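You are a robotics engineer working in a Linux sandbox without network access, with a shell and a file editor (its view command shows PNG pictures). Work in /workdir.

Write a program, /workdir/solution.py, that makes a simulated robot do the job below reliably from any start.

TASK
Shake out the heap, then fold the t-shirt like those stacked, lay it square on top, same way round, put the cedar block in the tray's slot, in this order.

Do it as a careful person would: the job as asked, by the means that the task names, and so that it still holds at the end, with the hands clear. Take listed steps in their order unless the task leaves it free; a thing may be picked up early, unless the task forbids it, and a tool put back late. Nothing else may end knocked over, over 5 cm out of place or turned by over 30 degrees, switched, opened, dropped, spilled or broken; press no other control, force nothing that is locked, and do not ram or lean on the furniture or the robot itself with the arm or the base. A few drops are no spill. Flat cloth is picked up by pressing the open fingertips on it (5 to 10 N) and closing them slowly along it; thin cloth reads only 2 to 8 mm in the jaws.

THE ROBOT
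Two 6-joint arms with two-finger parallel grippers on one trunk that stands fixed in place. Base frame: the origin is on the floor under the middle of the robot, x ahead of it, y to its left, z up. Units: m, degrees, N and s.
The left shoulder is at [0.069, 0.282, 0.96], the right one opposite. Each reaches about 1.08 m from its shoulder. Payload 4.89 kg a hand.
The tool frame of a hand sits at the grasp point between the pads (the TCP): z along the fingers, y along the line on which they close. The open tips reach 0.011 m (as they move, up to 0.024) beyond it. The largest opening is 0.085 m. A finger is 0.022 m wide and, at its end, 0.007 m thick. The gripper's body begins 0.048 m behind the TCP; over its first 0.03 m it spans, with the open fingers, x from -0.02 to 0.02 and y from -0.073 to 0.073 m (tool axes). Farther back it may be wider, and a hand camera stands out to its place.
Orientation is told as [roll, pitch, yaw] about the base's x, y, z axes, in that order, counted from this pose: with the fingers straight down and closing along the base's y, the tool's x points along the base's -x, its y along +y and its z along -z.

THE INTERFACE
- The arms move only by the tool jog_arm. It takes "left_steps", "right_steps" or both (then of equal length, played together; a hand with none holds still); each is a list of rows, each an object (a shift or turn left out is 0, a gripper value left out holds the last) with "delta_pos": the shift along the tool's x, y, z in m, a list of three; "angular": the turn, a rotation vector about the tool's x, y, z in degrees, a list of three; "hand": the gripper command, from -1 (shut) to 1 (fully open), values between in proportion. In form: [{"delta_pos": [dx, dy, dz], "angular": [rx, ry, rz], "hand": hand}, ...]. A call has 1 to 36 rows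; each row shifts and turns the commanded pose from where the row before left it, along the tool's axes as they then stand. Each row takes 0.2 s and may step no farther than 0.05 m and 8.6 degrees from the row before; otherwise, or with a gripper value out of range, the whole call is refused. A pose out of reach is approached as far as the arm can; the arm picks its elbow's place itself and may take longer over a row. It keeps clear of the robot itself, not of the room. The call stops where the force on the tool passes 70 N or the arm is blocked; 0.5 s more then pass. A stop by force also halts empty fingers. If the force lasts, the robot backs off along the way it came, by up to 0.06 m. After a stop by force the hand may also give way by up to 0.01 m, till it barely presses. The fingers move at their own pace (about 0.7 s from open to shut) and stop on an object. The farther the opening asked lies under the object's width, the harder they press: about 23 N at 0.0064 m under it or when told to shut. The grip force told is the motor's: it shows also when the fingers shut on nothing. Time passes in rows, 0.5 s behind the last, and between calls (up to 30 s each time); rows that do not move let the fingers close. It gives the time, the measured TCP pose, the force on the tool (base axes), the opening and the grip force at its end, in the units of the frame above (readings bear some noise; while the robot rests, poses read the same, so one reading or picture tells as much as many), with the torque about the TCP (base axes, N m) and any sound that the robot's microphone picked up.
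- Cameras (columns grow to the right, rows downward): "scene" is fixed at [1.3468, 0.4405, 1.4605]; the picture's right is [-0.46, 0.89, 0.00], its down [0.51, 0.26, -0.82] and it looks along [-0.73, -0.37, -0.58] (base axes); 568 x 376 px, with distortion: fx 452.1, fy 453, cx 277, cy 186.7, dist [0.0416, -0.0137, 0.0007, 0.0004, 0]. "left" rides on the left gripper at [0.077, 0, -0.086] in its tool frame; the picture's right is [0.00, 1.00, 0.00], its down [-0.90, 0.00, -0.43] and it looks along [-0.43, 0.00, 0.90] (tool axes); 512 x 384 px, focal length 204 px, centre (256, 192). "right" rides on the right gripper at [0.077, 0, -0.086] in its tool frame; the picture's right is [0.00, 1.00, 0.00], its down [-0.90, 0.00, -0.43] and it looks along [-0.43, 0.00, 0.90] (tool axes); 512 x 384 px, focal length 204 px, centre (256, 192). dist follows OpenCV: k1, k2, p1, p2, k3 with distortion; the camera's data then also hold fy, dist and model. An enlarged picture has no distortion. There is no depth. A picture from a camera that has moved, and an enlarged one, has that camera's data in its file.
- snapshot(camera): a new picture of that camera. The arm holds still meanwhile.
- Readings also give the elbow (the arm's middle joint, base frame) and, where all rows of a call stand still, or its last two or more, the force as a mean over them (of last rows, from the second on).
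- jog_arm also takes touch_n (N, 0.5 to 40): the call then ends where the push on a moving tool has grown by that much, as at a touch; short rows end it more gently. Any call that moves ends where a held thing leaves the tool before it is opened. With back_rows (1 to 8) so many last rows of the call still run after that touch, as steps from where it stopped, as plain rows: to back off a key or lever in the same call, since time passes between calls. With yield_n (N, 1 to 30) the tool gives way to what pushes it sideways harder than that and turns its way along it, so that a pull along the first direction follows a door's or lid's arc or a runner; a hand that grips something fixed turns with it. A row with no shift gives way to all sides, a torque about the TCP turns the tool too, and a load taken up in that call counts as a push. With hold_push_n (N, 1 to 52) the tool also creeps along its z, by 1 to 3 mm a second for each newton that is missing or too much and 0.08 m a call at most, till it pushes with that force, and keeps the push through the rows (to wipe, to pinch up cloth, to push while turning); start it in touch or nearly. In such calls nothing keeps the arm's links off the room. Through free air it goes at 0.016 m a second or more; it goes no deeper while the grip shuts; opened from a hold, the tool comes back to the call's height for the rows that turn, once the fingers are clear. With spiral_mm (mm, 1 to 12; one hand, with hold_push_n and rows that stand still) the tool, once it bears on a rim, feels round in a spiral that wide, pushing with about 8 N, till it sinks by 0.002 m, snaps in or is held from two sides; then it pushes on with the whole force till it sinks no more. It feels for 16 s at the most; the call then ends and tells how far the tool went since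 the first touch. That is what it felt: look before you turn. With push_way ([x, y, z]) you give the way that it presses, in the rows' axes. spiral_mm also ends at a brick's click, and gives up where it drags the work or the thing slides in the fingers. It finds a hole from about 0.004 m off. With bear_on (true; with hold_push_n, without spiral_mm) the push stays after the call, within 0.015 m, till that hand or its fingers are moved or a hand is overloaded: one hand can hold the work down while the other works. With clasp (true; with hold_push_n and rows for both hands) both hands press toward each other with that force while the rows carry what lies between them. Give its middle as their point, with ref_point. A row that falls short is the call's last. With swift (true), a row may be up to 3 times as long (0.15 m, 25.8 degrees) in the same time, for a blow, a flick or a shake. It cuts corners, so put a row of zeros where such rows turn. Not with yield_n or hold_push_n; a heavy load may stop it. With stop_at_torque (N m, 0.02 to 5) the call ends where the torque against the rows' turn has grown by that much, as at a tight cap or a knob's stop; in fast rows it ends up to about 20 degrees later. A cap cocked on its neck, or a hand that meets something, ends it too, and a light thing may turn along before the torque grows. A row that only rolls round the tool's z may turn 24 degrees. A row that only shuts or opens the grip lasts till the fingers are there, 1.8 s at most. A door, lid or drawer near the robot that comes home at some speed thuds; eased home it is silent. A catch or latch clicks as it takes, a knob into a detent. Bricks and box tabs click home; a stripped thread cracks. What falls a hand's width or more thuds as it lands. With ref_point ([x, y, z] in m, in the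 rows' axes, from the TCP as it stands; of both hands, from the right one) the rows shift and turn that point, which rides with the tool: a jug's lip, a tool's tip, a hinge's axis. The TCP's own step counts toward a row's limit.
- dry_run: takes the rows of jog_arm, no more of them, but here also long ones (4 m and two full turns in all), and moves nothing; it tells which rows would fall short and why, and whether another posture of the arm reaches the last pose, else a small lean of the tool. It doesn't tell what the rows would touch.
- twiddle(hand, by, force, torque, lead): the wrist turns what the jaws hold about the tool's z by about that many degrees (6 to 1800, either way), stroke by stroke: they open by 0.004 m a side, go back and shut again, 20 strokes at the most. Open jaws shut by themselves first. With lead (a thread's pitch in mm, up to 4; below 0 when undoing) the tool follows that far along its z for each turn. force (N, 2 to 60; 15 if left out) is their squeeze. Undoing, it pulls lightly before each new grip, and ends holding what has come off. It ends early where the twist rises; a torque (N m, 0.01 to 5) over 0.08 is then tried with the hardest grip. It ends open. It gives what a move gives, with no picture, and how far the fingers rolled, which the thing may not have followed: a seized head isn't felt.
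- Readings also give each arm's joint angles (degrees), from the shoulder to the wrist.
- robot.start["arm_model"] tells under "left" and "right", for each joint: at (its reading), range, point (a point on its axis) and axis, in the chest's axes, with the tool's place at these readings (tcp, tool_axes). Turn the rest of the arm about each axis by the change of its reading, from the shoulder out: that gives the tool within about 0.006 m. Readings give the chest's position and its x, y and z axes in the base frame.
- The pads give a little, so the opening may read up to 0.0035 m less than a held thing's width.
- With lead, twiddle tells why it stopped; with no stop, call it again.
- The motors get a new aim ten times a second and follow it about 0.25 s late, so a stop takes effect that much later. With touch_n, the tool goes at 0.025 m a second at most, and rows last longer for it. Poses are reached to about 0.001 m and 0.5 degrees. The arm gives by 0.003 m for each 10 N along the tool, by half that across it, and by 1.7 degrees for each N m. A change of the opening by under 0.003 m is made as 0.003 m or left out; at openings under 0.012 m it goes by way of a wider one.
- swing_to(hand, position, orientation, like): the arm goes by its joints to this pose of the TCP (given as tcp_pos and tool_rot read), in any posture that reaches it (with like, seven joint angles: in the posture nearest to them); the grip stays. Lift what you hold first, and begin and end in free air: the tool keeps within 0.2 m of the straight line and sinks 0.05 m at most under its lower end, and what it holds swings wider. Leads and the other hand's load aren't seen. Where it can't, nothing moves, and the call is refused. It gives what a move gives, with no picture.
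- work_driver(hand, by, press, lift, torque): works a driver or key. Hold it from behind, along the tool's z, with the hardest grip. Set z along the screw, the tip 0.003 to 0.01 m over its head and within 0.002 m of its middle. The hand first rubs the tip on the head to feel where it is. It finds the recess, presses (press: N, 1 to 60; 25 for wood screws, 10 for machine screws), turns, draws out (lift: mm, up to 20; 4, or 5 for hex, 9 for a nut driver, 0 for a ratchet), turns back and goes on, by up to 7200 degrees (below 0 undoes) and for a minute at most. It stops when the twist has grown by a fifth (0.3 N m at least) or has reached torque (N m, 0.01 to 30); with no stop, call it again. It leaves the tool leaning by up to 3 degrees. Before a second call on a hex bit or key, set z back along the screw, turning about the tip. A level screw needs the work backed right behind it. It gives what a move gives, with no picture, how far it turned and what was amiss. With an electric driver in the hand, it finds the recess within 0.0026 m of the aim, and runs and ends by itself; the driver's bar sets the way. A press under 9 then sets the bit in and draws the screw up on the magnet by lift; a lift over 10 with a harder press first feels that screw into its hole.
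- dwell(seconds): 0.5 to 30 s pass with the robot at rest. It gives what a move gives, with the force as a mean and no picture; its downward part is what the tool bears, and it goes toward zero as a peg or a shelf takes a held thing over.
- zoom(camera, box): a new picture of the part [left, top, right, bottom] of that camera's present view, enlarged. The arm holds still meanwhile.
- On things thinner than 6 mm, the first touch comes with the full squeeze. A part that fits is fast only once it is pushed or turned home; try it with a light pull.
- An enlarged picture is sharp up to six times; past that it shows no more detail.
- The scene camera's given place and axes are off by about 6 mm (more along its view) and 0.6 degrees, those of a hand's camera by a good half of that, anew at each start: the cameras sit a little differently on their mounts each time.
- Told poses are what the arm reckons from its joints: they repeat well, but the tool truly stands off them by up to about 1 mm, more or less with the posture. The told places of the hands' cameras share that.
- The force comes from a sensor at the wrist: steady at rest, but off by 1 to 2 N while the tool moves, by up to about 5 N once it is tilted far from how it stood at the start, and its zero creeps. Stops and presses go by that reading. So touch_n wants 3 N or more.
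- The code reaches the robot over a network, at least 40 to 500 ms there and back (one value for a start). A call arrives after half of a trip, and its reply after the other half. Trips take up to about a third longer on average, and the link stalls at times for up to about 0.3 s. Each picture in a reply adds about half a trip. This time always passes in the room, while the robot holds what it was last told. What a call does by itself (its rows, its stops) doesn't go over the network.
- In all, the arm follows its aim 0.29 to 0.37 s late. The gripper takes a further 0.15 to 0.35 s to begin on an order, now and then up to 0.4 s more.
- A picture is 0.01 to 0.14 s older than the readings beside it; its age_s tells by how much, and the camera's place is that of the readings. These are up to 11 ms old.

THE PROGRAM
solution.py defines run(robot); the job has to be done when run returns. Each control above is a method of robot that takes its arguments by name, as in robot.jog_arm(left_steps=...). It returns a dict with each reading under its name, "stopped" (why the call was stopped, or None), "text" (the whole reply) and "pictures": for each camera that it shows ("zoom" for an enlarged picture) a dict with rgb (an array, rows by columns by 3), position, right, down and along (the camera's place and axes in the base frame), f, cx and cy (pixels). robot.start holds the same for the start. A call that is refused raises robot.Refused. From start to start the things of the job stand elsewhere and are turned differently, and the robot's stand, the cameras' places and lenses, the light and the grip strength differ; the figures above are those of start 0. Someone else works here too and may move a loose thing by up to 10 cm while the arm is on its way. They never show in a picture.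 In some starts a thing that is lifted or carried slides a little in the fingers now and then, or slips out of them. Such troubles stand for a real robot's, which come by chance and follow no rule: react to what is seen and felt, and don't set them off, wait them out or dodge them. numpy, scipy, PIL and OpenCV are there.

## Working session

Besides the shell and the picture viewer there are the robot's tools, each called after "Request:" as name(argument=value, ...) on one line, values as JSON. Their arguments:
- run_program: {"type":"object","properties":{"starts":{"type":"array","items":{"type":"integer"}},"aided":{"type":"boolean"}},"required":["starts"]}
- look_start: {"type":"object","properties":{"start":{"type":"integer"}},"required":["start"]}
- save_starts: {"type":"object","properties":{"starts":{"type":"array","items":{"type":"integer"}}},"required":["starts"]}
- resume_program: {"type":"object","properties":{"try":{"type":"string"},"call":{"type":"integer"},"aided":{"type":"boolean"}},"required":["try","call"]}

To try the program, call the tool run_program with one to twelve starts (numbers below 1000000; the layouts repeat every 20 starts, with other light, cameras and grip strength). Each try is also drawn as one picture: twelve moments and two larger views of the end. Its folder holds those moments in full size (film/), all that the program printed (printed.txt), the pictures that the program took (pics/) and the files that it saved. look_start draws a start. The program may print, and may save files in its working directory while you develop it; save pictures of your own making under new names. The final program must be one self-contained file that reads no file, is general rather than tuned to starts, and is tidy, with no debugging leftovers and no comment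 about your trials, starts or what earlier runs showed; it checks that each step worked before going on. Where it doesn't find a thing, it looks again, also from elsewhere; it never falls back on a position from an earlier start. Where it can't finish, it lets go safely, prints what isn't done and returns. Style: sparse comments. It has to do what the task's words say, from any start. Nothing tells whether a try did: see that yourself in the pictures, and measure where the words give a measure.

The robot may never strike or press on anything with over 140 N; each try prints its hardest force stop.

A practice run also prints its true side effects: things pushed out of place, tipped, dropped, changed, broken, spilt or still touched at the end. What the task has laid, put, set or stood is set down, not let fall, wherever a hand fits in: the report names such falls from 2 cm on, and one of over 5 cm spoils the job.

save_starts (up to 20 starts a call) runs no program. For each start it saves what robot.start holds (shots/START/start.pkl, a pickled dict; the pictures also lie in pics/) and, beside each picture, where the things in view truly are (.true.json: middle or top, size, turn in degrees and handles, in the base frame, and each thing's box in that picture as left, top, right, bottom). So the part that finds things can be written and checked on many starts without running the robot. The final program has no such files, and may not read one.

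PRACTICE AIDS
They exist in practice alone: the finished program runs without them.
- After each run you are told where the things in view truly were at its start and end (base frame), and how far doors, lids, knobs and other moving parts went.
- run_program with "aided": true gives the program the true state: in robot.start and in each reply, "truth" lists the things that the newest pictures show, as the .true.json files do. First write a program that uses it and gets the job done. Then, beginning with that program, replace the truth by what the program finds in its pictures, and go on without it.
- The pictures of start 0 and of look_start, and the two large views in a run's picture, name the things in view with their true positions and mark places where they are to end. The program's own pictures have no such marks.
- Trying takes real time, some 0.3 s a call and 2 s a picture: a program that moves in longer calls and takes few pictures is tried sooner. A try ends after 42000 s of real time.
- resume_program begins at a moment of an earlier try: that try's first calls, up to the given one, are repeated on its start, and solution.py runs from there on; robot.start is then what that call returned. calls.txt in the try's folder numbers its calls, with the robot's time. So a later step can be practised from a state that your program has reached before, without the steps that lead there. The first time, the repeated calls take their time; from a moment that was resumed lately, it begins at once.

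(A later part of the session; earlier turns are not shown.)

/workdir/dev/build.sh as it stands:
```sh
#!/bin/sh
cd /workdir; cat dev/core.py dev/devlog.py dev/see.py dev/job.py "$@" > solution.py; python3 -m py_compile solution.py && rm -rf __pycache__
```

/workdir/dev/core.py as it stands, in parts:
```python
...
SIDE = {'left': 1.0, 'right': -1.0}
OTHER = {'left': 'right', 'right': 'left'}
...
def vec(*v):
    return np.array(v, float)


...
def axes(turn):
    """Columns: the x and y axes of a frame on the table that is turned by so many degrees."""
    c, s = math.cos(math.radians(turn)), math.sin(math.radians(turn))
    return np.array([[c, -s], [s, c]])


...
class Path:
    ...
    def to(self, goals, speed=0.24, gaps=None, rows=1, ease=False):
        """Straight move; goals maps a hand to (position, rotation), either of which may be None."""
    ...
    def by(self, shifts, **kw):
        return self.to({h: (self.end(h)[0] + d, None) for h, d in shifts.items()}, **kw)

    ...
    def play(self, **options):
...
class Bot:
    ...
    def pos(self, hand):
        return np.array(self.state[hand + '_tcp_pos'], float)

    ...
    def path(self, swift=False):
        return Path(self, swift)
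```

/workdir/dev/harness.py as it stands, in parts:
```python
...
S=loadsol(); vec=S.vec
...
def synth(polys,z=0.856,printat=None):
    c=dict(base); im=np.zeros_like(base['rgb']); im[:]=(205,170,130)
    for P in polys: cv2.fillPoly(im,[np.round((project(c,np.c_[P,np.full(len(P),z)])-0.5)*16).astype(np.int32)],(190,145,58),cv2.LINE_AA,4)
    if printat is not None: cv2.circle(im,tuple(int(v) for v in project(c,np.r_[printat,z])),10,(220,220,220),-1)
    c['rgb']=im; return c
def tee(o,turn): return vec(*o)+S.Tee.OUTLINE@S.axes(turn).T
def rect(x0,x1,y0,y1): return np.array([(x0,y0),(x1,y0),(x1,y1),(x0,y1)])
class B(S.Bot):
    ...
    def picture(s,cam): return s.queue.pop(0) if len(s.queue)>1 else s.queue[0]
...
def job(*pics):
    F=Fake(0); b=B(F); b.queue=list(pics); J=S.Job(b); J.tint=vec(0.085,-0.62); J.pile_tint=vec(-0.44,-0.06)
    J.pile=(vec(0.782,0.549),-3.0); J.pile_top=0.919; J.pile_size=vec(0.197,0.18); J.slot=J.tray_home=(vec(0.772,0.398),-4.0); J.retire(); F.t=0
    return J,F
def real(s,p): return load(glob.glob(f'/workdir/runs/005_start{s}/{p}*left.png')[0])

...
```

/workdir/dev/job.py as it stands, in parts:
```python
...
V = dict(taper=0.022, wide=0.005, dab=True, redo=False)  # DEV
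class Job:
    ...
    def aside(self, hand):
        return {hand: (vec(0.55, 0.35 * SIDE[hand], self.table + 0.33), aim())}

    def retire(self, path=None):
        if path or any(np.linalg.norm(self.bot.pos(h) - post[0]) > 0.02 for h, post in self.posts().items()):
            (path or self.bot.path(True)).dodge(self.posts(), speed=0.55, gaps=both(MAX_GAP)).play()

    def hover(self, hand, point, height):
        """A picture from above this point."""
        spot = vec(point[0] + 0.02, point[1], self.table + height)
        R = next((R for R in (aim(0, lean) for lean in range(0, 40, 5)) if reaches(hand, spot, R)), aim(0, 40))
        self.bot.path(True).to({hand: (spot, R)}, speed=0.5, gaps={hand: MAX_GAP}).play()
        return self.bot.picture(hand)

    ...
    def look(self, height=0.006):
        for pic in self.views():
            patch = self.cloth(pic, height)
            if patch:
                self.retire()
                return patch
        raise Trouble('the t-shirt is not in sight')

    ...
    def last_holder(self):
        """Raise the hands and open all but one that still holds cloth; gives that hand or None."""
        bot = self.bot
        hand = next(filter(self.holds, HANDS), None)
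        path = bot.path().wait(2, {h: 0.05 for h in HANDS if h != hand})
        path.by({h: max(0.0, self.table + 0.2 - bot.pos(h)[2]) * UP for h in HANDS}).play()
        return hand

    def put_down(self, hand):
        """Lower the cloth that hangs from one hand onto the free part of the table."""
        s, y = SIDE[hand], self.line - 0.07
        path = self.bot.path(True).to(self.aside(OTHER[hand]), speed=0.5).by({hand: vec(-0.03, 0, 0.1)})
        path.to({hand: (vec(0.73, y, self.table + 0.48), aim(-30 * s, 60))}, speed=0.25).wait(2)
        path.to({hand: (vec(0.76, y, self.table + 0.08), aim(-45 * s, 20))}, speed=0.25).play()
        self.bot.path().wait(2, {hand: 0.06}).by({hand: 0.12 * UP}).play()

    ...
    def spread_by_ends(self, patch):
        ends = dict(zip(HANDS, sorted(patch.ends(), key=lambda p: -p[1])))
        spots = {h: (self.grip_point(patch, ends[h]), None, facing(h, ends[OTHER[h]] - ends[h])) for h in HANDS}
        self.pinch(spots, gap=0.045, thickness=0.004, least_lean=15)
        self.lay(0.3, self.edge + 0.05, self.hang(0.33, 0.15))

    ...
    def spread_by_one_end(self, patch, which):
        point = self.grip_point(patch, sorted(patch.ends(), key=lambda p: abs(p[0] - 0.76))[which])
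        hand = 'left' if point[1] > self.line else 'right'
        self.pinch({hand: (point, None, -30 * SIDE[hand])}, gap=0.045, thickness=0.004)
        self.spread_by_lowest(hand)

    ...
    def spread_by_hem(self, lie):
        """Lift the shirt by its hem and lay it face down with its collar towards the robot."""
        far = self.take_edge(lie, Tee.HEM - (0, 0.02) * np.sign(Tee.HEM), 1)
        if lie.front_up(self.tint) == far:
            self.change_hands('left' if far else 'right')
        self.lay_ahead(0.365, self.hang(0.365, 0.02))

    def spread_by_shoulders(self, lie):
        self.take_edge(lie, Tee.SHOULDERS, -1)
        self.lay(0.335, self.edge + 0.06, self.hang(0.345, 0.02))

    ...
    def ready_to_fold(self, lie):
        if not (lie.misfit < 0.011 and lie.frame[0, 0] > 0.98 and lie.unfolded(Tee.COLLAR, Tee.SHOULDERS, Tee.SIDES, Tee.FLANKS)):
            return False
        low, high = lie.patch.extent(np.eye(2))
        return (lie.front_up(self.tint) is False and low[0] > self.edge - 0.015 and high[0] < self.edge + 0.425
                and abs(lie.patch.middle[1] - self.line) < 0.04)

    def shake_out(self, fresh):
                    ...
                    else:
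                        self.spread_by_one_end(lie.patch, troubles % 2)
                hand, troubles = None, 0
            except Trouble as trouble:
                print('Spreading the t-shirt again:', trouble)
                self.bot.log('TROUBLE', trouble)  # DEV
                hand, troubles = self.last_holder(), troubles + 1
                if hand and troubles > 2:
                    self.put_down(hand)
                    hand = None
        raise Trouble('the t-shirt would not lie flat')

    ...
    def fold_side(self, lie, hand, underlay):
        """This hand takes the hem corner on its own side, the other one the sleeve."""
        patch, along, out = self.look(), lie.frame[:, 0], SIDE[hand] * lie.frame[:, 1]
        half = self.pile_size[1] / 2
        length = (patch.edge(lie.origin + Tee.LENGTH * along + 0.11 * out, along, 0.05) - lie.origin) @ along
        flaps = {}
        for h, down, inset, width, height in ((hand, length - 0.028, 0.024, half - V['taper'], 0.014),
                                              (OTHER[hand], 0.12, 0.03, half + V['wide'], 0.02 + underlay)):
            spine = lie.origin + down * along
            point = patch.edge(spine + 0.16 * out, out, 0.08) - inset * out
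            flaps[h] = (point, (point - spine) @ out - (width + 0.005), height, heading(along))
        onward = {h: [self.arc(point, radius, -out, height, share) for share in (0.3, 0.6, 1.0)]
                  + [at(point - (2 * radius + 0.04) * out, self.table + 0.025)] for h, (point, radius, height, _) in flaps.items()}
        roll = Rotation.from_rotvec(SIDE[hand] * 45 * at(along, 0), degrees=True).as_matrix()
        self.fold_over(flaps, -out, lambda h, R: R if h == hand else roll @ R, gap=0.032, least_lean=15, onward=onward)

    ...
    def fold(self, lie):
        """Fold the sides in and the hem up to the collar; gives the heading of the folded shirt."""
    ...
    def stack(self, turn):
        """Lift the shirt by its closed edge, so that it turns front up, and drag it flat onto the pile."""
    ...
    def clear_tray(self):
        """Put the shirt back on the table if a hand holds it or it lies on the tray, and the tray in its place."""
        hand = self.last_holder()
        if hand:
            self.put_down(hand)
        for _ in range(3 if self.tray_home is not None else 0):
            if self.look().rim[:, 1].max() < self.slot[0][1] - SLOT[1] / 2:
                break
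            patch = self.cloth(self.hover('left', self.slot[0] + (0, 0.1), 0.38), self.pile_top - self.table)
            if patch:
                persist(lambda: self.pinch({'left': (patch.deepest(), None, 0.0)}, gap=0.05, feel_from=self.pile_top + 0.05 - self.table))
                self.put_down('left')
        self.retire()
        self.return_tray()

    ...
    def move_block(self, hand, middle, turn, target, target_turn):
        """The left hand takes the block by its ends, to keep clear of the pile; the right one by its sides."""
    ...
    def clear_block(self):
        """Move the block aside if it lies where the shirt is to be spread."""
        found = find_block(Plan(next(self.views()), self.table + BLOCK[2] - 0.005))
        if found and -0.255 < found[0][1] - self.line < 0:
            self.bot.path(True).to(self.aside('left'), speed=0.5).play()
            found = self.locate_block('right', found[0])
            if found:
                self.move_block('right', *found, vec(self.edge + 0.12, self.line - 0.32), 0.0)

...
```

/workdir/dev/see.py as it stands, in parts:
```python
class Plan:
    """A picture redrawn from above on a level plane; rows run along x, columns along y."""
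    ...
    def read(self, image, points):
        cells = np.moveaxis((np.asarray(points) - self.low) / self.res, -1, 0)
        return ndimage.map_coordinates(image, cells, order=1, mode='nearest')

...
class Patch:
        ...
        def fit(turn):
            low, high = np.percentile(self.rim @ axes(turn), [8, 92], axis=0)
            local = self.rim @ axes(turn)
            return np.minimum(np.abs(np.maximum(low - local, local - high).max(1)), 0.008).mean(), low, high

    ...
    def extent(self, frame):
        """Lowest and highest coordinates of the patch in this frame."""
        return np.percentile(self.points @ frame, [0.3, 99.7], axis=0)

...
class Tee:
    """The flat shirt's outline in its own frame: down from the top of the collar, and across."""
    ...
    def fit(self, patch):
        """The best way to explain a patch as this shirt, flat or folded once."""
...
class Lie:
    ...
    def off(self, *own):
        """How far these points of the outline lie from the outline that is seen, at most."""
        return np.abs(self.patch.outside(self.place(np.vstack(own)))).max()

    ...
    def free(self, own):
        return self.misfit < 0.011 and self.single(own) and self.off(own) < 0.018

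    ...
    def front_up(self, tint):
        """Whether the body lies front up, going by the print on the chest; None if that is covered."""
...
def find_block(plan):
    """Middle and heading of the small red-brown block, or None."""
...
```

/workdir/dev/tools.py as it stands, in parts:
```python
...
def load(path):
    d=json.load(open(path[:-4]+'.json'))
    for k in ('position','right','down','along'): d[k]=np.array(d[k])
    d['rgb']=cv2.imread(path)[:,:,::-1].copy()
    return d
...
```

```bash
cd /workdir/dev; cat fake.py; echo ----; cat harness.py; echo ----; cat t10.py; echo ----; cat lib.py; echo ---; cat crop.py; echo ---; cat mont.py; ls ../runs; ls ../runs/010_start0 | head -80
```

```text
"""Kinematics-only stand-in: checks row limits, reach and hand clearance."""
import sys,pickle,os,json
sys.path.insert(0,'/workdir/dev')
from tools import *
class Refused(Exception): pass
class Fake:
    Refused=Refused
    def __init__(s,n=0,truth=None,render=None):
        s.start=pickle.load(open(f'/workdir/shots/{n}/start.pkl','rb'))
        T={}
        for c in ['scene','left','right']:
            for t in json.load(open(f'/workdir/shots/{n}/pics/000_{c}.true.json'))['things']: T[t['name']]=t
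        s.start['truth']=list(T.values());s.truthf=truth;s.render=render
        s.arm={h:Arm(h) for h in ('left','right')};s.t=0
        s.q={h:np.array(s.start[h+'_joint angles'])[[0,1,3,4,5,6]] for h in s.arm}
        s.p={h:np.array(s.start[h+'_tcp_pos']) for h in s.arm};s.R={h:rpy(*s.start[h+'_tool_rot']) for h in s.arm}
        s.g={h:0.085 for h in s.arm};s.n=0
    def reply(s):
        r={'stopped':None,'text':'','clock':s.t,'pictures':{}}
        for h in s.arm:
            r[h+'_tcp_pos']=s.p[h].tolist();r[h+'_tool_rot']=Rot.from_matrix(s.R[h]@R0).as_euler('xyz',degrees=True).tolist()
            r[h+'_force']=[0,0,0];r[h+'_finger_gap']=max(s.g[h],0.005);r[h+'_joint angles']=np.insert(s.q[h],2,0).tolist();r[h+'_grasp_force']=0;r[h+'_wrist_torque']=[0,0,0]
        r['truth']=s.truthf(s) if s.truthf else s.start['truth']
        return r
    def caps(s,h):
        p,R,pts,ax=s.arm[h].fk(s.q[h]);w=p-0.242*R[:,2]
        return [(p+0.015*R[:,2],p-0.04*R[:,2],0.02),(p-0.07*R[:,2],w,0.05),(w,pts[4],0.055),(pts[4],pts[3],0.055),(pts[3],pts[2],0.055),(p+R@[0.07,0,-0.09],p+R@[0.03,0,-0.1],0.025)]
    def jog_arm(s,left_steps=None,right_steps=None,swift=False,**k):
        S={h:v for h,v in (('left',left_steps),('right',right_steps)) if v}
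        n=len(next(iter(S.values())));assert n<=36 and all(len(v)==n for v in S.values());s.n+=1
        warn={}
        for i in range(n):
            for h,v in S.items():
                d=np.array(v[i].get('delta_pos',[0,0,0]));a=np.array(v[i].get('angular',[0,0,0]))
                assert np.linalg.norm(d)<=(0.15 if swift else 0.05) and np.linalg.norm(a)<=(25.8 if swift else 8.6),(d,a)
                s.p[h]=s.p[h]+s.R[h]@d;s.R[h]=s.R[h]@Rot.from_rotvec(a,degrees=True).as_matrix()
                if 'hand' in v[i]: s.g[h]=(v[i]['hand']+1)/2*0.085
                q,e=s.arm[h].ik(s.p[h],s.R[h],s.q[h],30)
                if np.abs(q-s.q[h]).max()>(45 if swift else 25): warn[h+' jump']=(i,np.round(q-s.q[h]))
                s.q[h]=q
                if e>1e-3 or q[2]<10: warn[h+' reach']=(i,np.round(s.p[h],3),round(e,3),np.round(q))
                if abs(q[4])<15 or abs(q[4])>165: warn[h+' wrist']=(i,np.round(q))
                for j,(a_,b_,r) in enumerate(s.caps(h)[1:]):
                    for c in (a_,b_):
                        if c[0]+r>0.605 and c[2]-r<0.85: warn[h+' table']=(i,j,np.round(c,3))
            t=np.linspace(0,1,8)[:,None]
            m=min(np.linalg.norm((a+t*(b-a))[:,None]-(c+t*(d-c))[None],axis=2).min()-r1-r2 for a,b,r1 in s.caps('left') for c,d,r2 in s.caps('right'))
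            if m<0.005: warn['arms']=(i,round(m,3))
        if warn: print('WARN call',s.n,warn)
        s.t+=0.2*n+0.8
        return s.reply()
    def dwell(s,seconds):
        s.t+=seconds+0.3;s.n+=1;return s.reply()
    def snapshot(s,camera):
        s.t+=0.4;s.n+=1;p=dict(s.start['pictures'][camera])
        if camera!='scene':
            R=s.R[camera];p.update(position=s.p[camera]+R@[0.077,0,-0.086],right=R@[0,1,0],down=R@[-0.9023,0,-0.4311],along=R@[-0.4311,0,0.9023])
        if s.render: p['rgb']=s.render(s,p)
        return {'stopped':None,'text':'','pictures':{camera:p}}
    def zoom(s,camera,box):
        p=s.snapshot(camera)['pictures'][camera];k=512/(box[2]-box[0])
        p.update(f=p['f']*k,cx=(p['cx']-box[0])*k,cy=(p['cy']-box[1])*k)
        if s.render: p['rgb']=s.render(s,p)
        return {'stopped':None,'text':'','pictures':{'zoom':p}}
def loadsol(path='/workdir/solution.py'):
    import importlib.util
    sp=importlib.util.spec_from_file_location('sol',path);m=importlib.util.module_from_spec(sp);sp.loader.exec_module(m);return m
----
import os; os.makedirs('/tmp/fk',exist_ok=True); os.chdir('/tmp/fk')
from fake import *
S=loadsol(); vec=S.vec
np.set_printoptions(precision=3,suppress=True,linewidth=170)
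base=load('/workdir/runs/005_start7/p15_flat_left.png')
def synth(polys,z=0.856,printat=None):
    c=dict(base); im=np.zeros_like(base['rgb']); im[:]=(205,170,130)
    for P in polys: cv2.fillPoly(im,[np.round((project(c,np.c_[P,np.full(len(P),z)])-0.5)*16).astype(np.int32)],(190,145,58),cv2.LINE_AA,4)
    if printat is not None: cv2.circle(im,tuple(int(v) for v in project(c,np.r_[printat,z])),10,(220,220,220),-1)
    c['rgb']=im; return c
def tee(o,turn): return vec(*o)+S.Tee.OUTLINE@S.axes(turn).T
def rect(x0,x1,y0,y1): return np.array([(x0,y0),(x1,y0),(x1,y1),(x0,y1)])
class B(S.Bot):
    queue=[]
    def picture(s,cam): return s.queue.pop(0) if len(s.queue)>1 else s.queue[0]
    def log(s,*a): print(*a)
    def snap(s,*a): pass
    def zoom(s,*a): pass
def job(*pics):
    F=Fake(0); b=B(F); b.queue=list(pics); J=S.Job(b); J.tint=vec(0.085,-0.62); J.pile_tint=vec(-0.44,-0.06)
    J.pile=(vec(0.782,0.549),-3.0); J.pile_top=0.919; J.pile_size=vec(0.197,0.18); J.slot=J.tray_home=(vec(0.772,0.398),-4.0); J.retire(); F.t=0
    return J,F
def real(s,p): return load(glob.glob(f'/workdir/runs/005_start{s}/{p}*left.png')[0])

_p=S.postures
def post(routes,yaws,least_lean=0):
    r=_p(routes,yaws,least_lean)
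    print('   postures',{h:(np.round(routes[h][0][:2],2).tolist(),'want',round(yaws[h]),'yaw',round(S.heading(R[:,1])-90),'lean',round(np.degrees(np.arcsin(-R[2,0])))) for h,R in r.items()})
    return r
S.postures=post
----
from harness import *
def case(name,pics,f):
    print('==',name); J,F=job(*pics)
    try: f(J)
    except S.Trouble as e: print('TROUBLE',e)
    print('   t=%.1f calls=%d'%(F.t,F.n))
def r9(s,n,r='009'): return load(glob.glob(f'/workdir/runs/{r}_start{s}/p{n:02d}_look*.png')[0])
lie=lambda J:J.tee.fit(J.look())
side=synth([tee((0.785,0.32),-90)])
case('hem',[r9(1,8)],lambda J:J.spread_by_hem(lie(J)))
case('hem swap',[r9(3,8),side],lambda J:J.spread_by_hem(lie(J)))
case('hem again',[r9(1,14)],lambda J:J.spread_by_hem(lie(J)))
case('hem again swap',[synth([tee((0.61,0.05),0)],printat=(0.73,0.05)),side],lambda J:J.spread_by_hem(lie(J)))
case('hem near swap',[synth([tee((0.99,0.05),180)]),side],lambda J:J.spread_by_hem(lie(J)))
case('diag',[real(1,'p12')],lambda J:J.spread_by_shoulders(lie(J)))
for taper,roll,down in ((0.018,35,0.12),(0.026,45,0.105)):
  for x,y,a in ((0.605,0.05,0),(0.62,0.03,3),(0.6,0.08,-3)):
    S.V.update(taper=taper,roll=roll,down=down)
    O=S.Tee.OUTLINE; w=0.09-taper; lim=0.088+(w-0.088)*(O[:,0]-0.12)/0.245
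    H=O.copy(); H[:,1]=np.minimum(O[:,1],lim); H2=H.copy(); H2[:,1]=np.maximum(H[:,1],-lim)
    P=lambda Q: synth([vec(x,y)+Q@S.axes(a).T])
    case('fold',[P(O),P(H),P(H2),P(rect(0,0.2,-0.088,0.088))],lambda J:J.fold(lie(J)))
def st(J):
    J.pile=(vec(0.73,0.35),6.0); J.stack(0.0)
for S.V['speed'] in (1.0,1.7): case('stack',[synth([rect(0.605,0.805,-0.038,0.138)])],st)
----
import sys,time; sys.path.insert(0,'/workdir/dev')
from tools import *
exec(open('/workdir/dev/core.py').read()+open('/workdir/dev/see.py').read())
np.set_printoptions(precision=3,suppress=True,linewidth=170)
YEL=vec(0.085,-0.62)
class Draw:
    def __init__(s,c,z=0.855,x0=0.53,x1=1.1,y0=-0.3,y1=0.42,res=0.0015):
        s.im=ortho(c,z,x0,x1,y0,y1,res); s.k=(x1,y1,res)
    def px(s,p): x1,y1,r=s.k; p=np.asarray(p); return np.round(np.stack([(y1-p[...,1])/r,(x1-p[...,0])/r],-1)).astype(np.int32)
    def line(s,P,col,closed=True): cv2.polylines(s.im,[s.px(P)],closed,col,1,cv2.LINE_AA)
    def dot(s,p,col,r=4): cv2.circle(s.im,tuple(int(v) for v in s.px(p)),r,col,1,cv2.LINE_AA)
    def text(s,t,k=0): cv2.putText(s.im,t,(30,30+16*k),0,0.5,(0,0,0),3);cv2.putText(s.im,t,(30,30+16*k),0,0.5,(255,255,255),1)
    def lie(s,L):
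        O=L.tee.OUTLINE; P=np.vstack([np.linspace(a,b,10) for a,b in zip(O,np.roll(O,-1,0))]); s.line(L.place(P),(255,0,0))
        for o in ((0.04,0.12),(0.04,-0.12),(0.385,0.141),(0.385,-0.141)): s.dot(L.place(o),(0,160,0) if L.free(np.array([o])) else (0,0,255),6)
---
import sys; sys.path.insert(0,'/workdir/dev')
from tools import *
def crop(path,P,r=0.17,size=400):
    c=load(path); uv=project(c,np.array(P,float)); d=np.linalg.norm(np.array(P)-c['position']); h=r*c['f']/d
    M=np.array([[size/2/h,0,size/2-uv[0]*size/2/h],[0,size/2/h,size*0.4-uv[1]*size/2/h]])
    im=cv2.warpAffine(c['rgb'][:,:,::-1].copy(),M,(size,int(size*0.8)),flags=cv2.INTER_CUBIC)
    t=path.split('/')[-2][-7:]+' '+os.path.basename(path)[:-4]
    cv2.putText(im,t,(4,14),0,0.45,(0,0,0),3);cv2.putText(im,t,(4,14),0,0.45,(255,255,255),1)
    return im
def grid(ims,cols,out):
    h=max(i.shape[0] for i in ims);w=max(i.shape[1] for i in ims)
    ims=[cv2.copyMakeBorder(i,0,h-i.shape[0],0,w-i.shape[1],0) for i in ims]
    while len(ims)%cols: ims.append(np.zeros_like(ims[0]))
    cv2.imwrite(out,np.vstack([np.hstack(ims[k:k+cols]) for k in range(0,len(ims),cols)]))
def g(r,s,pat): return sorted(glob.glob(f'/workdir/runs/{r}_start{s}/p*{pat}*.png'))
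---
import sys,cv2,numpy as np
def mont(ims,cols,out=None,labels=None,scale=1):
    ims=[cv2.imread(i) if isinstance(i,str) else i for i in ims]
    if scale!=1: ims=[cv2.resize(i,None,fx=scale,fy=scale,interpolation=cv2.INTER_AREA if scale<1 else cv2.INTER_CUBIC) for i in ims]
    h=max(i.shape[0] for i in ims);w=max(i.shape[1] for i in ims)
    rows=(len(ims)+cols-1)//cols
    M=np.zeros((rows*h,cols*w,3),np.uint8)
    for k,i in enumerate(ims):
        if i.ndim==2:i=cv2.cvtColor(i,cv2.COLOR_GRAY2BGR)
        i=i.copy()
        if labels: cv2.putText(i,str(labels[k]),(4,16),0,0.55,(0,0,0),3);cv2.putText(i,str(labels[k]),(4,16),0,0.55,(0,255,255),1)
        M[k//cols*h:k//cols*h+i.shape[0],k%cols*w:k%cols*w+i.shape[1]]=i
    if out: cv2.imwrite(out,M)
    return M
if __name__=='__main__':
    import os
    out=sys.argv[1];cols=int(sys.argv[2]);sc=float(sys.argv[3]);f=sys.argv[4:]
    mont(f,cols,out,[os.path.basename(x)[:-4] for x in f],sc)
002_start1
003_start0
004_start0
004_start1
004_start10
004_start11
004_start2
004_start3
004_start4
004_start5
004_start6
004_start7
004_start8
004_start9
005_start0
005_start1
005_start2
005_start3
005_start7
005_start8
006_start0
006_start1
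006_start2
007_start0
007_start1
007_start2
008_start0
008_start1
008_start2
008_start3
008_start4
008_start5
009_start0
009_start1
009_start2
009_start3
009_start7
009_start8
010_start0
010_start1
010_start2
010_start3
010_start7
010_start8
calls.txt
film
film.png
log.txt
p01_look_left.json
p01_look_left.png
p02_look_right.json
p02_look_right.png
p03_look_left.json
p03_look_left.png
p04_look_left.json
p04_look_left.png
p05_look_left.json
p05_look_left.png
p06_state_zleft.json
p06_state_zleft.png
p07_hang_scene.json
p07_hang_scene.png
p08_look_left.json
p08_look_left.png
p09_state_zleft.json
p09_state_zleft.png
p10_look_left.json
p10_look_left.png
p11_look_left.json
p11_look_left.png
p12_state_zleft.json
p12_state_zleft.png
p13_look_left.json
p13_look_left.png
p14_hang_scene.json
p14_hang_scene.png
p15_look_left.json
p15_look_left.png
p16_state_zleft.json
p16_state_zleft.png
p17_look_left.json
p17_look_left.png
p18_hang_scene.json
p18_hang_scene.png
p19_ahead_scene.json
p19_ahead_scene.png
p20_look_left.json
p20_look_left.png
p21_state_zleft.json
p21_state_zleft.png
p22_hang_scene.json
p22_hang_scene.png
p23_look_left.json
p23_look_left.png
p24_state_zleft.json
p24_state_zleft.png
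pics
printed.txt
solution.py
```

```bash
cd /workdir/dev; python3 - <<'E'
s=open('harness.py').read()
s=s.replace("def picture(s,cam): return s.queue.pop(0) if len(s.queue)>1 else s.queue[0]","def picture(s,cam): return s.queue[0]")
s=s.replace("J.slot=J.tray_home=(vec(0.772,0.398),-4.0)","J.slot=(vec(0.772,0.398),-4.0)")
s+='''
_pinch=S.Job.pinch
def pinch(self,*a,**k):
    _pinch(self,*a,**k)
    if len(self.bot.queue)>1: self.bot.queue.pop(0)
S.Job.pinch=pinch
'''
open('harness.py','w').write(s)
E
cat > t10.py <<'E'
from harness import *
def case(name,pics,f):
    print('==',name); J,F=job(*pics)
    try: f(J)
    except S.Trouble as e: print('TROUBLE',e)
    print('   t=%.1f calls=%d'%(F.t,F.n))
def r9(s,n,r='009'): return load(glob.glob(f'/workdir/runs/{r}_start{s}/p{n:02d}_look*.png')[0])
lie=lambda J:J.tee.fit(J.look())
side=synth([tee((0.785,0.32),-90)])
case('ends',[r9(0,5,'010')],lambda J:J.spread_by_ends(J.look()))
case('ends7',[r9(7,5,'010')],lambda J:J.spread_by_ends(J.look()))
case('hem',[r9(1,8)],lambda J:J.spread_by_hem(lie(J)))
case('hem swap',[r9(3,8),side],lambda J:J.spread_by_hem(lie(J)))
case('hem again',[r9(1,14)],lambda J:J.spread_by_hem(lie(J)))
case('hem again swap',[synth([tee((0.61,0.05),0)],printat=(0.73,0.05)),side],lambda J:J.spread_by_hem(lie(J)))
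case('hem near swap',[synth([tee((0.99,0.05),180)]),side],lambda J:J.spread_by_hem(lie(J)))
case('diag',[real(1,'p12')],lambda J:J.spread_by_shoulders(lie(J)))
for taper in (0.022,0.028):
  for x,y,a in ((0.605,0.05,0),(0.635,0.03,3),(0.6,0.08,-3)):
    S.V.update(taper=taper)
    O=S.Tee.OUTLINE; w=0.09-taper; lim=0.088+(w-0.088)*(O[:,0]-0.12)/0.245
    H=O.copy(); H[:,1]=np.minimum(O[:,1],lim); H2=H.copy(); H2[:,1]=np.maximum(H[:,1],-lim)
    P=lambda Q: synth([vec(x,y)+Q@S.axes(a).T])
    case('fold',[P(O),P(H),P(H2),P(rect(0,0.2,-0.088,0.088))],lambda J:J.fold(lie(J)))
def st(J):
    J.pile=(vec(0.73,0.35),6.0); J.stack(0.0)
case('stack',[synth([rect(0.605,0.805,-0.038,0.138)])],st)
def pd(h):
    def f(J):
        J.pinch({h:(vec(0.75,0.05),None,0.0)}); print(J.last_holder()); J.put_down(h); J.retire()
    return f
for h in S.HANDS: case('put_down '+h,[side],pd(h))
def views(J):
    for p in J.views(): print(J.bot.pos('left'),J.bot.pos('right'))
    J.retire()
case('views',[side],views)
def ct(J):
    J.pinch({'left':(vec(0.73,0.35),None,0.0)},gap=0.05,feel_from=0.119); J.put_down('left'); J.retire()
case('clear',[side],ct)
def one(k):
    return lambda J:J.spread_by_one_end(J.look(),k)
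for k in (0,1): case('one end',[r9(0,5,'010'),synth([rect(0.72,0.82,-0.12,0.26)])],one(k))
def blk(J):
    J.bot.path(True).to(J.aside('left'),speed=0.5).play(); J.hover('right',vec(0.75,-0.1),0.22); J.move_block('right',vec(0.75,-0.1),30.,vec(0.72,-0.27),0.); J.retire()
case('block aside',[side],blk)
E
./build.sh; time python3 t10.py
```

```text
== ends
   postures {'left': ([0.78, 0.13], 'want', -54, 'yaw', -54, 'lean', 15), 'right': ([0.88, -0.01], 'want', 126, 'yaw', -264, 'lean', 25)}
   t=24.6 calls=8
== ends7
   postures {'left': ([0.77, 0.15], 'want', -55, 'yaw', -55, 'lean', 15), 'right': ([0.87, 0.02], 'want', 125, 'yaw', -265, 'lean', 20)}
   t=24.8 calls=8
== hem
   postures {'left': ([0.84, 0.2], 'want', -88, 'yaw', -88, 'lean', 0), 'right': ([0.85, -0.04], 'want', 92, 'yaw', -268, 'lean', 0)}
   t=22.0 calls=9
== hem swap
   postures {'left': ([0.88, 0.14], 'want', -99, 'yaw', -99, 'lean', 0), 'right': ([0.84, -0.1], 'want', 81, 'yaw', 81, 'lean', 0)}
   postures {'left': ([0.9, -0.04], 'want', -180, 'yaw', -180, 'lean', -25), 'right': ([0.67, -0.04], 'want', 0, 'yaw', 0, 'lean', 25)}
   postures {'right': ([0.9, -0.06], 'want', 180, 'yaw', -180, 'lean', -10), 'left': ([0.67, -0.06], 'want', 0, 'yaw', 0, 'lean', 5)}
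   t=36.6 calls=13
== hem again
   postures {'left': ([0.97, 0.17], 'want', -88, 'yaw', -73, 'lean', 25), 'right': ([0.98, -0.07], 'want', 92, 'yaw', 62, 'lean', 30)}
   t=22.0 calls=9
== hem again swap
   postures {'left': ([0.99, 0.17], 'want', -90, 'yaw', -75, 'lean', 35), 'right': ([0.99, -0.07], 'want', 90, 'yaw', 60, 'lean', 30)}
   postures {'left': ([0.9, -0.04], 'want', -180, 'yaw', -180, 'lean', -25), 'right': ([0.67, -0.04], 'want', 0, 'yaw', 0, 'lean', 25)}
   postures {'right': ([0.9, -0.06], 'want', 180, 'yaw', -180, 'lean', -10), 'left': ([0.67, -0.06], 'want', 0, 'yaw', 0, 'lean', 5)}
   t=37.2 calls=13
== hem near swap
   postures {'left': ([0.62, 0.17], 'want', -90, 'yaw', -90, 'lean', 0), 'right': ([0.61, -0.07], 'want', 90, 'yaw', 90, 'lean', 0)}
   postures {'left': ([0.67, -0.04], 'want', 0, 'yaw', 0, 'lean', 5), 'right': ([0.9, -0.04], 'want', 180, 'yaw', -180, 'lean', -10)}
   postures {'right': ([0.67, -0.06], 'want', 0, 'yaw', 0, 'lean', 15), 'left': ([0.9, -0.06], 'want', -180, 'yaw', -180, 'lean', -20)}
   t=36.6 calls=13
== diag
   postures {'left': ([0.86, 0.08], 'want', -122, 'yaw', -122, 'lean', 0), 'right': ([0.75, -0.1], 'want', 58, 'yaw', 58, 'lean', 0)}
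   t=18.8 calls=8
== fold
   postures {'left': ([0.96, 0.18], 'want', 0, 'yaw', 0, 'lean', 20), 'right': ([0.72, 0.25], 'want', 0, 'yaw', 15, 'lean', 25)}
FOLD1 1.1706959817568239 [0.606 0.048] [1.    0.001]
   postures {'right': ([0.96, -0.08], 'want', 0, 'yaw', 30, 'lean', 30), 'left': ([0.73, -0.15], 'want', 0, 'yaw', 0, 'lean', 35)}
FOLD side folds [0.38 0.18] 0.8954340893886622 0.11773859869141065
   postures {'left': ([0.99, 0.09], 'want', -75, 'yaw', -60, 'lean', 30), 'right': ([0.99, 0.01], 'want', 75, 'yaw', 60, 'lean', 40)}
FOLD cross fold [0.196 0.174] 1.019035833815278 0.11773859869141065
   t=34.4 calls=13
== fold
   postures {'left': ([0.99, 0.18], 'want', 3, 'yaw', -27, 'lean', 25), 'right': ([0.74, 0.24], 'want', 3, 'yaw', 3, 'lean', 30)}
FOLD1 1.0895588701899341 [0.636 0.028] [0.999 0.054]
   postures {'right': ([1.0, -0.08], 'want', 3, 'yaw', 48, 'lean', 40), 'left': ([0.77, -0.16], 'want', 3, 'yaw', 3, 'lean', 35)}
FOLD side folds [0.379 0.181] 0.8969635287336424 2.957899474596338
   postures {'left': ([1.01, 0.09], 'want', -72, 'yaw', -57, 'lean', 35), 'right': ([1.02, 0.01], 'want', 78, 'yaw', 33, 'lean', 40)}
FOLD cross fold [0.197 0.174] 1.011584570476347 2.957899474596338
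   t=34.4 calls=13
== fold
   postures {'left': ([0.97, 0.19], 'want', -3, 'yaw', -18, 'lean', 20), 'right': ([0.73, 0.28], 'want', -3, 'yaw', 12, 'lean', 30)}
FOLD1 1.1270914862896226 [0.599 0.079] [ 0.999 -0.051]
   postures {'right': ([0.95, -0.07], 'want', -3, 'yaw', 27, 'lean', 30), 'left': ([0.71, -0.13], 'want', -3, 'yaw', -3, 'lean', 35)}
FOLD side folds [0.378 0.181] 0.897497283441144 -3.1405904074421622
   postures {'left': ([0.98, 0.1], 'want', -78, 'yaw', -63, 'lean', 30), 'right': ([0.98, 0.02], 'want', 72, 'yaw', 57, 'lean', 35)}
FOLD cross fold [0.197 0.174] 1.011258632552485 -3.1405904074421622
   t=34.4 calls=13
== fold
   postures {'left': ([0.96, 0.18], 'want', 0, 'yaw', -15, 'lean', 20), 'right': ([0.72, 0.25], 'want', 0, 'yaw', 15, 'lean', 25)}
FOLD1 1.065673791095264 [0.606 0.048] [ 1. -0.]
   postures {'right': ([0.96, -0.08], 'want', 0, 'yaw', 45, 'lean', 35), 'left': ([0.73, -0.15], 'want', 0, 'yaw', 0, 'lean', 25)}
FOLD side folds [0.378 0.184] 0.8581266188584721 0.06879643264700025
   postures {'left': ([0.98, 0.09], 'want', -75, 'yaw', -60, 'lean', 30), 'right': ([0.99, 0.01], 'want', 75, 'yaw', 60, 'lean', 40)}
FOLD cross fold [0.196 0.174] 1.0197509738806472 0.06879643264700025
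   t=34.4 calls=13
== fold
   postures {'left': ([0.99, 0.18], 'want', 3, 'yaw', -27, 'lean', 30), 'right': ([0.74, 0.24], 'want', 3, 'yaw', 3, 'lean', 35)}
FOLD1 1.1470739527256637 [0.636 0.029] [0.999 0.052]
TROUBLE a point is out of reach
   t=10.8 calls=5
== fold
   postures {'left': ([0.97, 0.19], 'want', -3, 'yaw', -18, 'lean', 20), 'right': ([0.73, 0.28], 'want', -3, 'yaw', 12, 'lean', 30)}
FOLD1 1.0133774504671886 [0.599 0.078] [ 0.999 -0.05 ]
   postures {'right': ([0.95, -0.07], 'want', -3, 'yaw', 42, 'lean', 35), 'left': ([0.71, -0.13], 'want', -3, 'yaw', -3, 'lean', 25)}
FOLD side folds [0.377 0.183] 0.8611821225404481 -2.978256200823889
   postures {'left': ([0.98, 0.1], 'want', -78, 'yaw', -63, 'lean', 30), 'right': ([0.98, 0.02], 'want', 72, 'yaw', 57, 'lean', 35)}
FOLD cross fold [0.197 0.174] 1.0115761377601131 -2.978256200823889
   t=34.4 calls=13
== stack
   postures {'left': ([0.8, 0.11], 'want', -90, 'yaw', -90, 'lean', 25), 'right': ([0.8, -0.01], 'want', 90, 'yaw', 90, 'lean', 25)}
   t=13.8 calls=5
== put_down left
   postures {'left': ([0.75, 0.05], 'want', 0, 'yaw', 0, 'lean', 0)}
left
   t=15.4 calls=7
== put_down right
   postures {'right': ([0.75, 0.05], 'want', 0, 'yaw', 0, 'lean', 0)}
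WARN call 4 {'arms': (5, np.float64(-0.021))}
right
WARN call 5 {'right reach': (5, array([0.72, 0.05, 1.15]), np.float64(0.065), array([26., 61.,  2., 56., 90., 26.]))}
   t=15.8 calls=7
== views
[0.72 0.12 1.25] [ 0.6  -0.25  1.18]
[0.72 0.12 1.25] [ 0.6  -0.25  1.18]
[0.74 0.35 1.25] [ 0.6  -0.25  1.18]
[0.74 0.35 1.25] [ 0.74 -0.35  1.25]
   t=4.0 calls=4
== clear
   postures {'left': ([0.73, 0.35], 'want', 0, 'yaw', 0, 'lean', 0)}
   t=19.6 calls=7
== one end
   postures {'left': ([0.78, 0.13], 'want', -30, 'yaw', -30, 'lean', 0)}
   postures {'right': ([0.74, -0.1], 'want', 82, 'yaw', 82, 'lean', 15)}
   t=32.0 calls=12
== one end
   postures {'right': ([0.88, -0.01], 'want', 30, 'yaw', 30, 'lean', 10)}
   postures {'left': ([0.74, 0.24], 'want', -83, 'yaw', -83, 'lean', 15)}
   t=31.4 calls=12
== block aside
   postures {'right': ([0.75, -0.1], 'want', 30, 'yaw', 30, 'lean', 0)}
   t=10.6 calls=8
real	0m17.657s
user	0m17.172s
sys	0m0.696s
```

```bash
cd /workdir/dev; python3 - <<'E'
s=open('job.py').read()
def rep(a,b,n=1):
    global s
    assert s.count(a)==n,(a,s.count(a)); s=s.replace(a,b)
rep('''    def put_down(self, hand):
        """Lower the cloth that hangs from one hand onto the free part of the table."""
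        s, y = SIDE[hand], self.line - 0.07
        path = self.bot.path(True).to(self.aside(OTHER[hand]), speed=0.5).by({hand: vec(-0.03, 0, 0.1)})
''','''    def put_down(self):
        """Lower any cloth that is held onto the free part of the table."""
        hand = self.last_holder()
        if hand is None:
            return
        s, y = SIDE[hand], self.line - 0.07
        path = self.bot.path(True).to(self.aside(OTHER[hand]), speed=0.5)
''')
rep('''                    self.put_down(hand)
                    hand = None
''','''                    self.put_down()
                    hand = None
''')
rep('''        hand = self.last_holder()
        if hand:
            self.put_down(hand)
        for _ in range(3''','''        self.put_down()
        for _ in range(3''')
rep("self.put_down('left')","self.put_down()")
rep('''            hand = self.last_holder()
            if hand:
                self.put_down(hand)
''','''            self.put_down()
''')
rep('''        self.pinch({hand: (point, None, -30 * SIDE[hand])}, gap=0.045, thickness=0.004)
''','''        path = self.bot.path(True).to(self.aside(OTHER[hand]), speed=0.5)
        self.pinch({hand: (point, None, -30 * SIDE[hand])}, gap=0.045, thickness=0.004, path=path)
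''')
rep("((hand, length - 0.028, 0.024,","((hand, min(length - 0.028, 0.98 - lie.origin[0]), 0.024,")
open('job.py','w').write(s)
s=open('t10.py').read()
s=s.replace("J.pinch({h:(vec(0.75,0.05),None,0.0)}); print(J.last_holder()); J.put_down(h); J.retire()","J.pinch({h:(vec(0.75,0.05),None,0.0)},path=J.bot.path(True).to(J.aside(S.OTHER[h]))); J.put_down(); J.retire()").replace("J.put_down('left')","J.put_down()")
open('t10.py','w').write(s)
E
./build.sh; python3 t10.py | grep -v "^FOLD" | tail -52
grep -H -E "pic p.*(look_left|state|stacked)" ../runs/010_start*/log.txt | awk '{print $1,$NF}' | sed 's/..\/runs\/010_//; s/\/log.txt://' | tr '\n' ' ' | fold -w 200
```

```text
   postures {'right': ([0.99, -0.09], 'want', 3, 'yaw', 48, 'lean', 35), 'left': ([0.77, -0.16], 'want', 3, 'yaw', 3, 'lean', 35)}
   postures {'left': ([1.01, 0.09], 'want', -72, 'yaw', -57, 'lean', 35), 'right': ([1.02, 0.01], 'want', 78, 'yaw', 33, 'lean', 40)}
   t=34.4 calls=13
== fold
   postures {'left': ([0.97, 0.19], 'want', -3, 'yaw', -18, 'lean', 20), 'right': ([0.73, 0.28], 'want', -3, 'yaw', 12, 'lean', 30)}
   postures {'right': ([0.95, -0.07], 'want', -3, 'yaw', 27, 'lean', 30), 'left': ([0.71, -0.13], 'want', -3, 'yaw', -3, 'lean', 35)}
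   postures {'left': ([0.98, 0.1], 'want', -78, 'yaw', -63, 'lean', 30), 'right': ([0.98, 0.02], 'want', 72, 'yaw', 57, 'lean', 35)}
   t=34.4 calls=13
== fold
   postures {'left': ([0.96, 0.18], 'want', 0, 'yaw', -15, 'lean', 20), 'right': ([0.72, 0.25], 'want', 0, 'yaw', 15, 'lean', 25)}
   postures {'right': ([0.96, -0.08], 'want', 0, 'yaw', 45, 'lean', 35), 'left': ([0.73, -0.15], 'want', 0, 'yaw', 0, 'lean', 25)}
   postures {'left': ([0.98, 0.09], 'want', -75, 'yaw', -60, 'lean', 30), 'right': ([0.99, 0.01], 'want', 75, 'yaw', 60, 'lean', 40)}
   t=34.4 calls=13
== fold
   postures {'left': ([0.97, 0.18], 'want', 3, 'yaw', -12, 'lean', 25), 'right': ([0.74, 0.24], 'want', 3, 'yaw', 3, 'lean', 35)}
   postures {'right': ([0.99, -0.09], 'want', 3, 'yaw', 48, 'lean', 40), 'left': ([0.77, -0.17], 'want', 3, 'yaw', 3, 'lean', 40)}
   postures {'left': ([1.01, 0.09], 'want', -72, 'yaw', -57, 'lean', 35), 'right': ([1.02, 0.01], 'want', 78, 'yaw', 33, 'lean', 40)}
   t=34.4 calls=13
== fold
   postures {'left': ([0.97, 0.19], 'want', -3, 'yaw', -18, 'lean', 20), 'right': ([0.73, 0.28], 'want', -3, 'yaw', 12, 'lean', 30)}
   postures {'right': ([0.95, -0.07], 'want', -3, 'yaw', 42, 'lean', 35), 'left': ([0.71, -0.13], 'want', -3, 'yaw', -3, 'lean', 25)}
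   postures {'left': ([0.98, 0.1], 'want', -78, 'yaw', -63, 'lean', 30), 'right': ([0.98, 0.02], 'want', 72, 'yaw', 57, 'lean', 35)}
   t=34.4 calls=13
== stack
   postures {'left': ([0.8, 0.11], 'want', -90, 'yaw', -90, 'lean', 25), 'right': ([0.8, -0.01], 'want', 90, 'yaw', 90, 'lean', 25)}
   t=13.8 calls=5
== put_down left
   postures {'left': ([0.75, 0.05], 'want', 0, 'yaw', 0, 'lean', 0)}
   t=15.2 calls=7
== put_down right
   postures {'right': ([0.75, 0.05], 'want', 0, 'yaw', 0, 'lean', 0)}
   t=16.2 calls=7
== views
[0.72 0.12 1.25] [ 0.6  -0.25  1.18]
[0.72 0.12 1.25] [ 0.6  -0.25  1.18]
[0.74 0.35 1.25] [ 0.6  -0.25  1.18]
[0.74 0.35 1.25] [ 0.74 -0.35  1.25]
   t=4.0 calls=4
== clear
   postures {'left': ([0.73, 0.35], 'want', 0, 'yaw', 0, 'lean', 0)}
   t=20.8 calls=8
== one end
   postures {'left': ([0.78, 0.13], 'want', -30, 'yaw', -30, 'lean', 0)}
   postures {'right': ([0.74, -0.1], 'want', 82, 'yaw', 82, 'lean', 15)}
   t=32.2 calls=12
== one end
   postures {'right': ([0.88, -0.01], 'want', 30, 'yaw', 30, 'lean', 10)}
   postures {'left': ([0.74, 0.24], 'want', -83, 'yaw', -83, 'lean', 15)}
   t=31.6 calls=12
== block aside
   postures {'right': ([0.75, -0.1], 'want', 30, 'yaw', 30, 'lean', 0)}
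   t=10.6 calls=8
start0 p01_look_left start0 p03_look_left start0 p04_look_left start0 p05_look_left start0 p06_state_zleft start0 p08_look_left start0 p09_state_zleft start0 p10_look_left start0 p11_look_left start0 
p12_state_zleft start0 p13_look_left start0 p15_look_left start0 p16_state_zleft start0 p17_look_left start0 p20_look_left start0 p21_state_zleft start0 p23_look_left start0 p24_state_zleft start1 p01
_look_left start1 p03_look_left start1 p04_look_left start1 p05_look_left start1 p06_state_zleft start1 p07_look_left start1 p08_state_zleft start1 p09_look_left start1 p10_look_left start1 p11_state_
zleft start1 p13_look_left start1 p14_state_zleft start1 p16_look_left start1 p17_state_zleft start1 p18_look_left start1 p19_look_left start1 p20_state_zleft start1 p21_look_left start2 p01_look_left
 start2 p03_look_left start2 p04_look_left start2 p05_look_left start2 p06_state_zleft start2 p08_look_left start2 p09_state_zleft start2 p10_look_left start2 p13_look_left start2 p14_state_zleft star
t2 p17_look_left start2 p18_state_zleft start2 p21_look_left start2 p22_state_zleft start2 p24_look_left start2 p25_state_zleft start2 p27_look_left start2 p30_look_left start2 p33_look_left start2 p3
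5_look_left start3 p01_look_left start3 p03_look_left start3 p04_look_left start3 p05_look_left start3 p06_state_zleft start3 p08_look_left start3 p09_state_zleft start3 p10_look_left start3 p11_look_
left start3 p12_state_zleft start3 p13_look_left start3 p15_look_left start3 p16_state_zleft start3 p19_look_left start3 p20_state_zleft start3 p21_look_left start3 p24_look_left start3 p25_state_zlef
t start7 p01_look_left start7 p03_look_left start7 p04_look_left start7 p05_look_left start7 p06_state_zleft start7 p08_look_left start7 p09_state_zleft start7 p12_look_left start7 p13_state_zleft sta
rt7 p16_look_left start7 p17_state_zleft start7 p19_look_left start7 p22_look_left start7 p25_look_left start7 p27_look_left start7 p28_look_left start7 p29_look_left start7 p31_look_left start7 p32_s
tacked_zleft start7 p33_stacked_scene start8 p01_look_left start8 p03_look_left start8 p04_look_left start8 p05_look_left start8 p06_state_zleft start8 p08_look_left start8 p09_state_zleft start8 p12_
look_left start8 p13_state_zleft start8 p16_look_left start8 p17_state_zleft start8 p19_look_left start8 p22_look_left start8 p25_look_left start8 p27_look_left start8 p28_look_left start8 p29_look_le
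ft start8 p32_look_left start8 p33_stacked_zleft start8 p34_stacked_scene 
```

```bash
cd /workdir/dev; grep -h survey ../runs/010_start*/log.txt; cat > t13.py <<'E'
from harness import *
import re,ast
for s in (0,1,2,3,7,8):
    d=f'/workdir/runs/010_start{s}/'
    line=[l for l in open(d+'log.txt') if l.startswith('survey')][0]
    nums=[float(x) for x in re.findall(r'-?\d+\.\d+',line)]
    files=sorted(glob.glob(d+'p*.png'))
    for k,f in enumerate(files):
        if 'state_z' in f:
            pic=load(files[k-1]); J,F=job(pic); J.table,J.edge,J.tint=nums[0],nums[1],vec(*nums[2:4])
            J.bot.log=lambda *a:None
            L=J.tee.fit(J.look())
            blk=S.find_block(S.Plan(pic,J.table+0.015))
            print(s,os.path.basename(f)[:3],'mis %.1f flat %d'%(L.misfit*1000,L.flat),'front',L.front_up(J.tint),'sh',L.free(S.Tee.SHOULDERS),'hem',L.free(S.Tee.HEM),'cuffs %.3f'%L.off(S.Tee.CUFFS),'READY' if J.ready_to_fold(L) else '-', 'blk',blk and blk[0], 'ext',L.patch.extent(np.eye(2))[:,0])
E
python3 t13.py
```

```text
survey 0.85 0.604 [0.08500000089406967, -0.5789999961853027] [-0.4059999883174896, -0.03799999877810478] ([0.782, 0.55], -4.0) 0.917 [0.198, 0.181] ([0.775, 0.4], -4.0)
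survey 0.849 0.6 [0.09700000286102295, -0.6259999871253967] [-0.421999990940094, -0.04500000178813934] ([0.75, 0.524], 6.0) 0.919 [0.199, 0.182] ([0.771, 0.374], 6.5)
survey 0.85 0.6 [0.09000000357627869, -0.5600000023841858] [-0.40799999237060547, -0.03400000184774399] ([0.771, 0.546], -2.0) 0.918 [0.199, 0.183] ([0.768, 0.396], -2.0)
survey 0.85 0.602 [0.08799999952316284, -0.5789999961853027] [-0.40799999237060547, -0.039000000804662704] ([0.76, 0.537], -7.5) 0.919 [0.198, 0.181] ([0.744, 0.388], -7.5)
survey 0.85 0.604 [0.09399999678134918, -0.6299999952316284] [-0.41499999165534973, -0.04100000113248825] ([0.771, 0.545], -2.0) 0.919 [0.198, 0.181] ([0.772, 0.395], -2.0)
survey 0.85 0.6 [0.07400000095367432, -0.6010000109672546] [-0.4129999876022339, -0.03400000184774399] ([0.771, 0.516], -6.0) 0.919 [0.199, 0.183] ([0.757, 0.367], -6.5)
0 p06 mis 33.3 flat 1 front True sh False hem False cuffs 0.273 - blk [ 0.729 -0.256] ext [0.754 0.918]
0 p09 mis 11.5 flat 0 front True sh False hem False cuffs 0.039 - blk [ 0.73  -0.257] ext [0.622 0.836]
0 p12 mis 15.1 flat 0 front None sh False hem False cuffs 0.083 - blk [ 0.73  -0.257] ext [0.656 0.87 ]
0 p16 mis 4.5 flat 0 front True sh False hem True cuffs 0.023 - blk [ 0.729 -0.257] ext [0.628 0.91 ]
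0 p21 mis 7.9 flat 0 front False sh True hem False cuffs 0.032 READY blk [ 0.73  -0.258] ext [0.648 1.006]
0 p24 mis 10.8 flat 1 front False sh True hem True cuffs 0.013 - blk [ 0.729 -0.257] ext [0.624 0.972]
1 p06 mis 32.6 flat 1 front True sh False hem False cuffs 0.286 - blk [ 0.7  -0.25] ext [0.752 0.912]
1 p08 mis 16.7 flat 0 front True sh False hem False cuffs 0.107 - blk [ 0.7  -0.25] ext [0.678 0.822]
1 p11 mis 17.6 flat 0 front None sh False hem False cuffs 0.087 - blk [ 0.7  -0.25] ext [0.692 0.848]
1 p14 mis 17.5 flat 0 front True sh False hem False cuffs 0.104 - blk [ 0.699 -0.25 ] ext [0.68 0.86]
1 p17 mis 15.2 flat 0 front None sh False hem False cuffs 0.096 - blk [ 0.699 -0.25 ] ext [0.672 0.878]
1 p20 mis 13.2 flat 0 front True sh False hem False cuffs 0.083 - blk [ 0.7  -0.25] ext [0.666 0.876]
2 p06 mis 33.2 flat 1 front True sh False hem False cuffs 0.274 - blk [ 0.711 -0.265] ext [0.751 0.914]
2 p09 mis 4.2 flat 0 front True sh False hem True cuffs 0.023 - blk [ 0.711 -0.265] ext [0.622 0.868]
2 p14 mis 7.4 flat 1 front False sh True hem True cuffs 0.064 READY blk [ 0.711 -0.265] ext [0.636 1.01 ]
2 p18 mis 5.8 flat 1 front False sh True hem True cuffs 0.046 READY blk [ 0.711 -0.265] ext [0.63  1.002]
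2 p22 mis 5.1 flat 0 front False sh True hem False cuffs 0.041 READY blk [ 0.711 -0.265] ext [0.64  1.012]
2 p25 mis 6.3 flat 1 front False sh True hem True cuffs 0.045 READY blk [ 0.712 -0.265] ext [0.604 0.978]
3 p06 mis 33.2 flat 1 front True sh False hem False cuffs 0.213 - blk [ 0.722 -0.241] ext [0.752 0.916]
3 p09 mis 11.2 flat 0 front None sh False hem False cuffs 0.067 - blk [ 0.722 -0.241] ext [0.618 0.836]
3 p12 mis 18.4 flat 0 front False sh False hem False cuffs 0.083 - blk [ 0.723 -0.241] ext [0.688 0.846]
3 p16 mis 3.6 flat 0 front None sh False hem True cuffs 0.021 - blk [ 0.722 -0.241] ext [0.632 0.904]
3 p20 mis 6.8 flat 1 front True sh True hem True cuffs 0.050 - blk [ 0.722 -0.24 ] ext [0.626 1.004]
3 p25 mis 5.7 flat 0 front False sh True hem False cuffs 0.027 READY blk [ 0.722 -0.241] ext [0.652 1.002]
7 p06 mis 32.6 flat 1 front True sh False hem False cuffs 0.289 - blk [ 0.718 -0.247] ext [0.756 0.918]
7 p09 mis 5.8 flat 0 front False sh False hem True cuffs 0.037 - blk [ 0.718 -0.247] ext [0.628 0.872]
7 p13 mis 6.4 flat 1 front False sh True hem True cuffs 0.048 READY blk [ 0.718 -0.247] ext [0.632 1.006]
7 p17 mis 5.5 flat 1 front False sh True hem True cuffs 0.045 READY blk [ 0.718 -0.247] ext [0.634 1.006]
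8 p06 mis 33.1 flat 1 front True sh False hem False cuffs 0.289 - blk [ 0.708 -0.231] ext [0.752 0.914]
8 p09 mis 4.0 flat 0 front False sh False hem True cuffs 0.005 - blk [ 0.708 -0.231] ext [0.61  0.868]
8 p13 mis 6.5 flat 1 front False sh True hem True cuffs 0.044 READY blk [ 0.708 -0.231] ext [0.624 0.996]
8 p17 mis 6.0 flat 1 front False sh True hem True cuffs 0.040 READY blk [ 0.708 -0.231] ext [0.628 1.   ]
```

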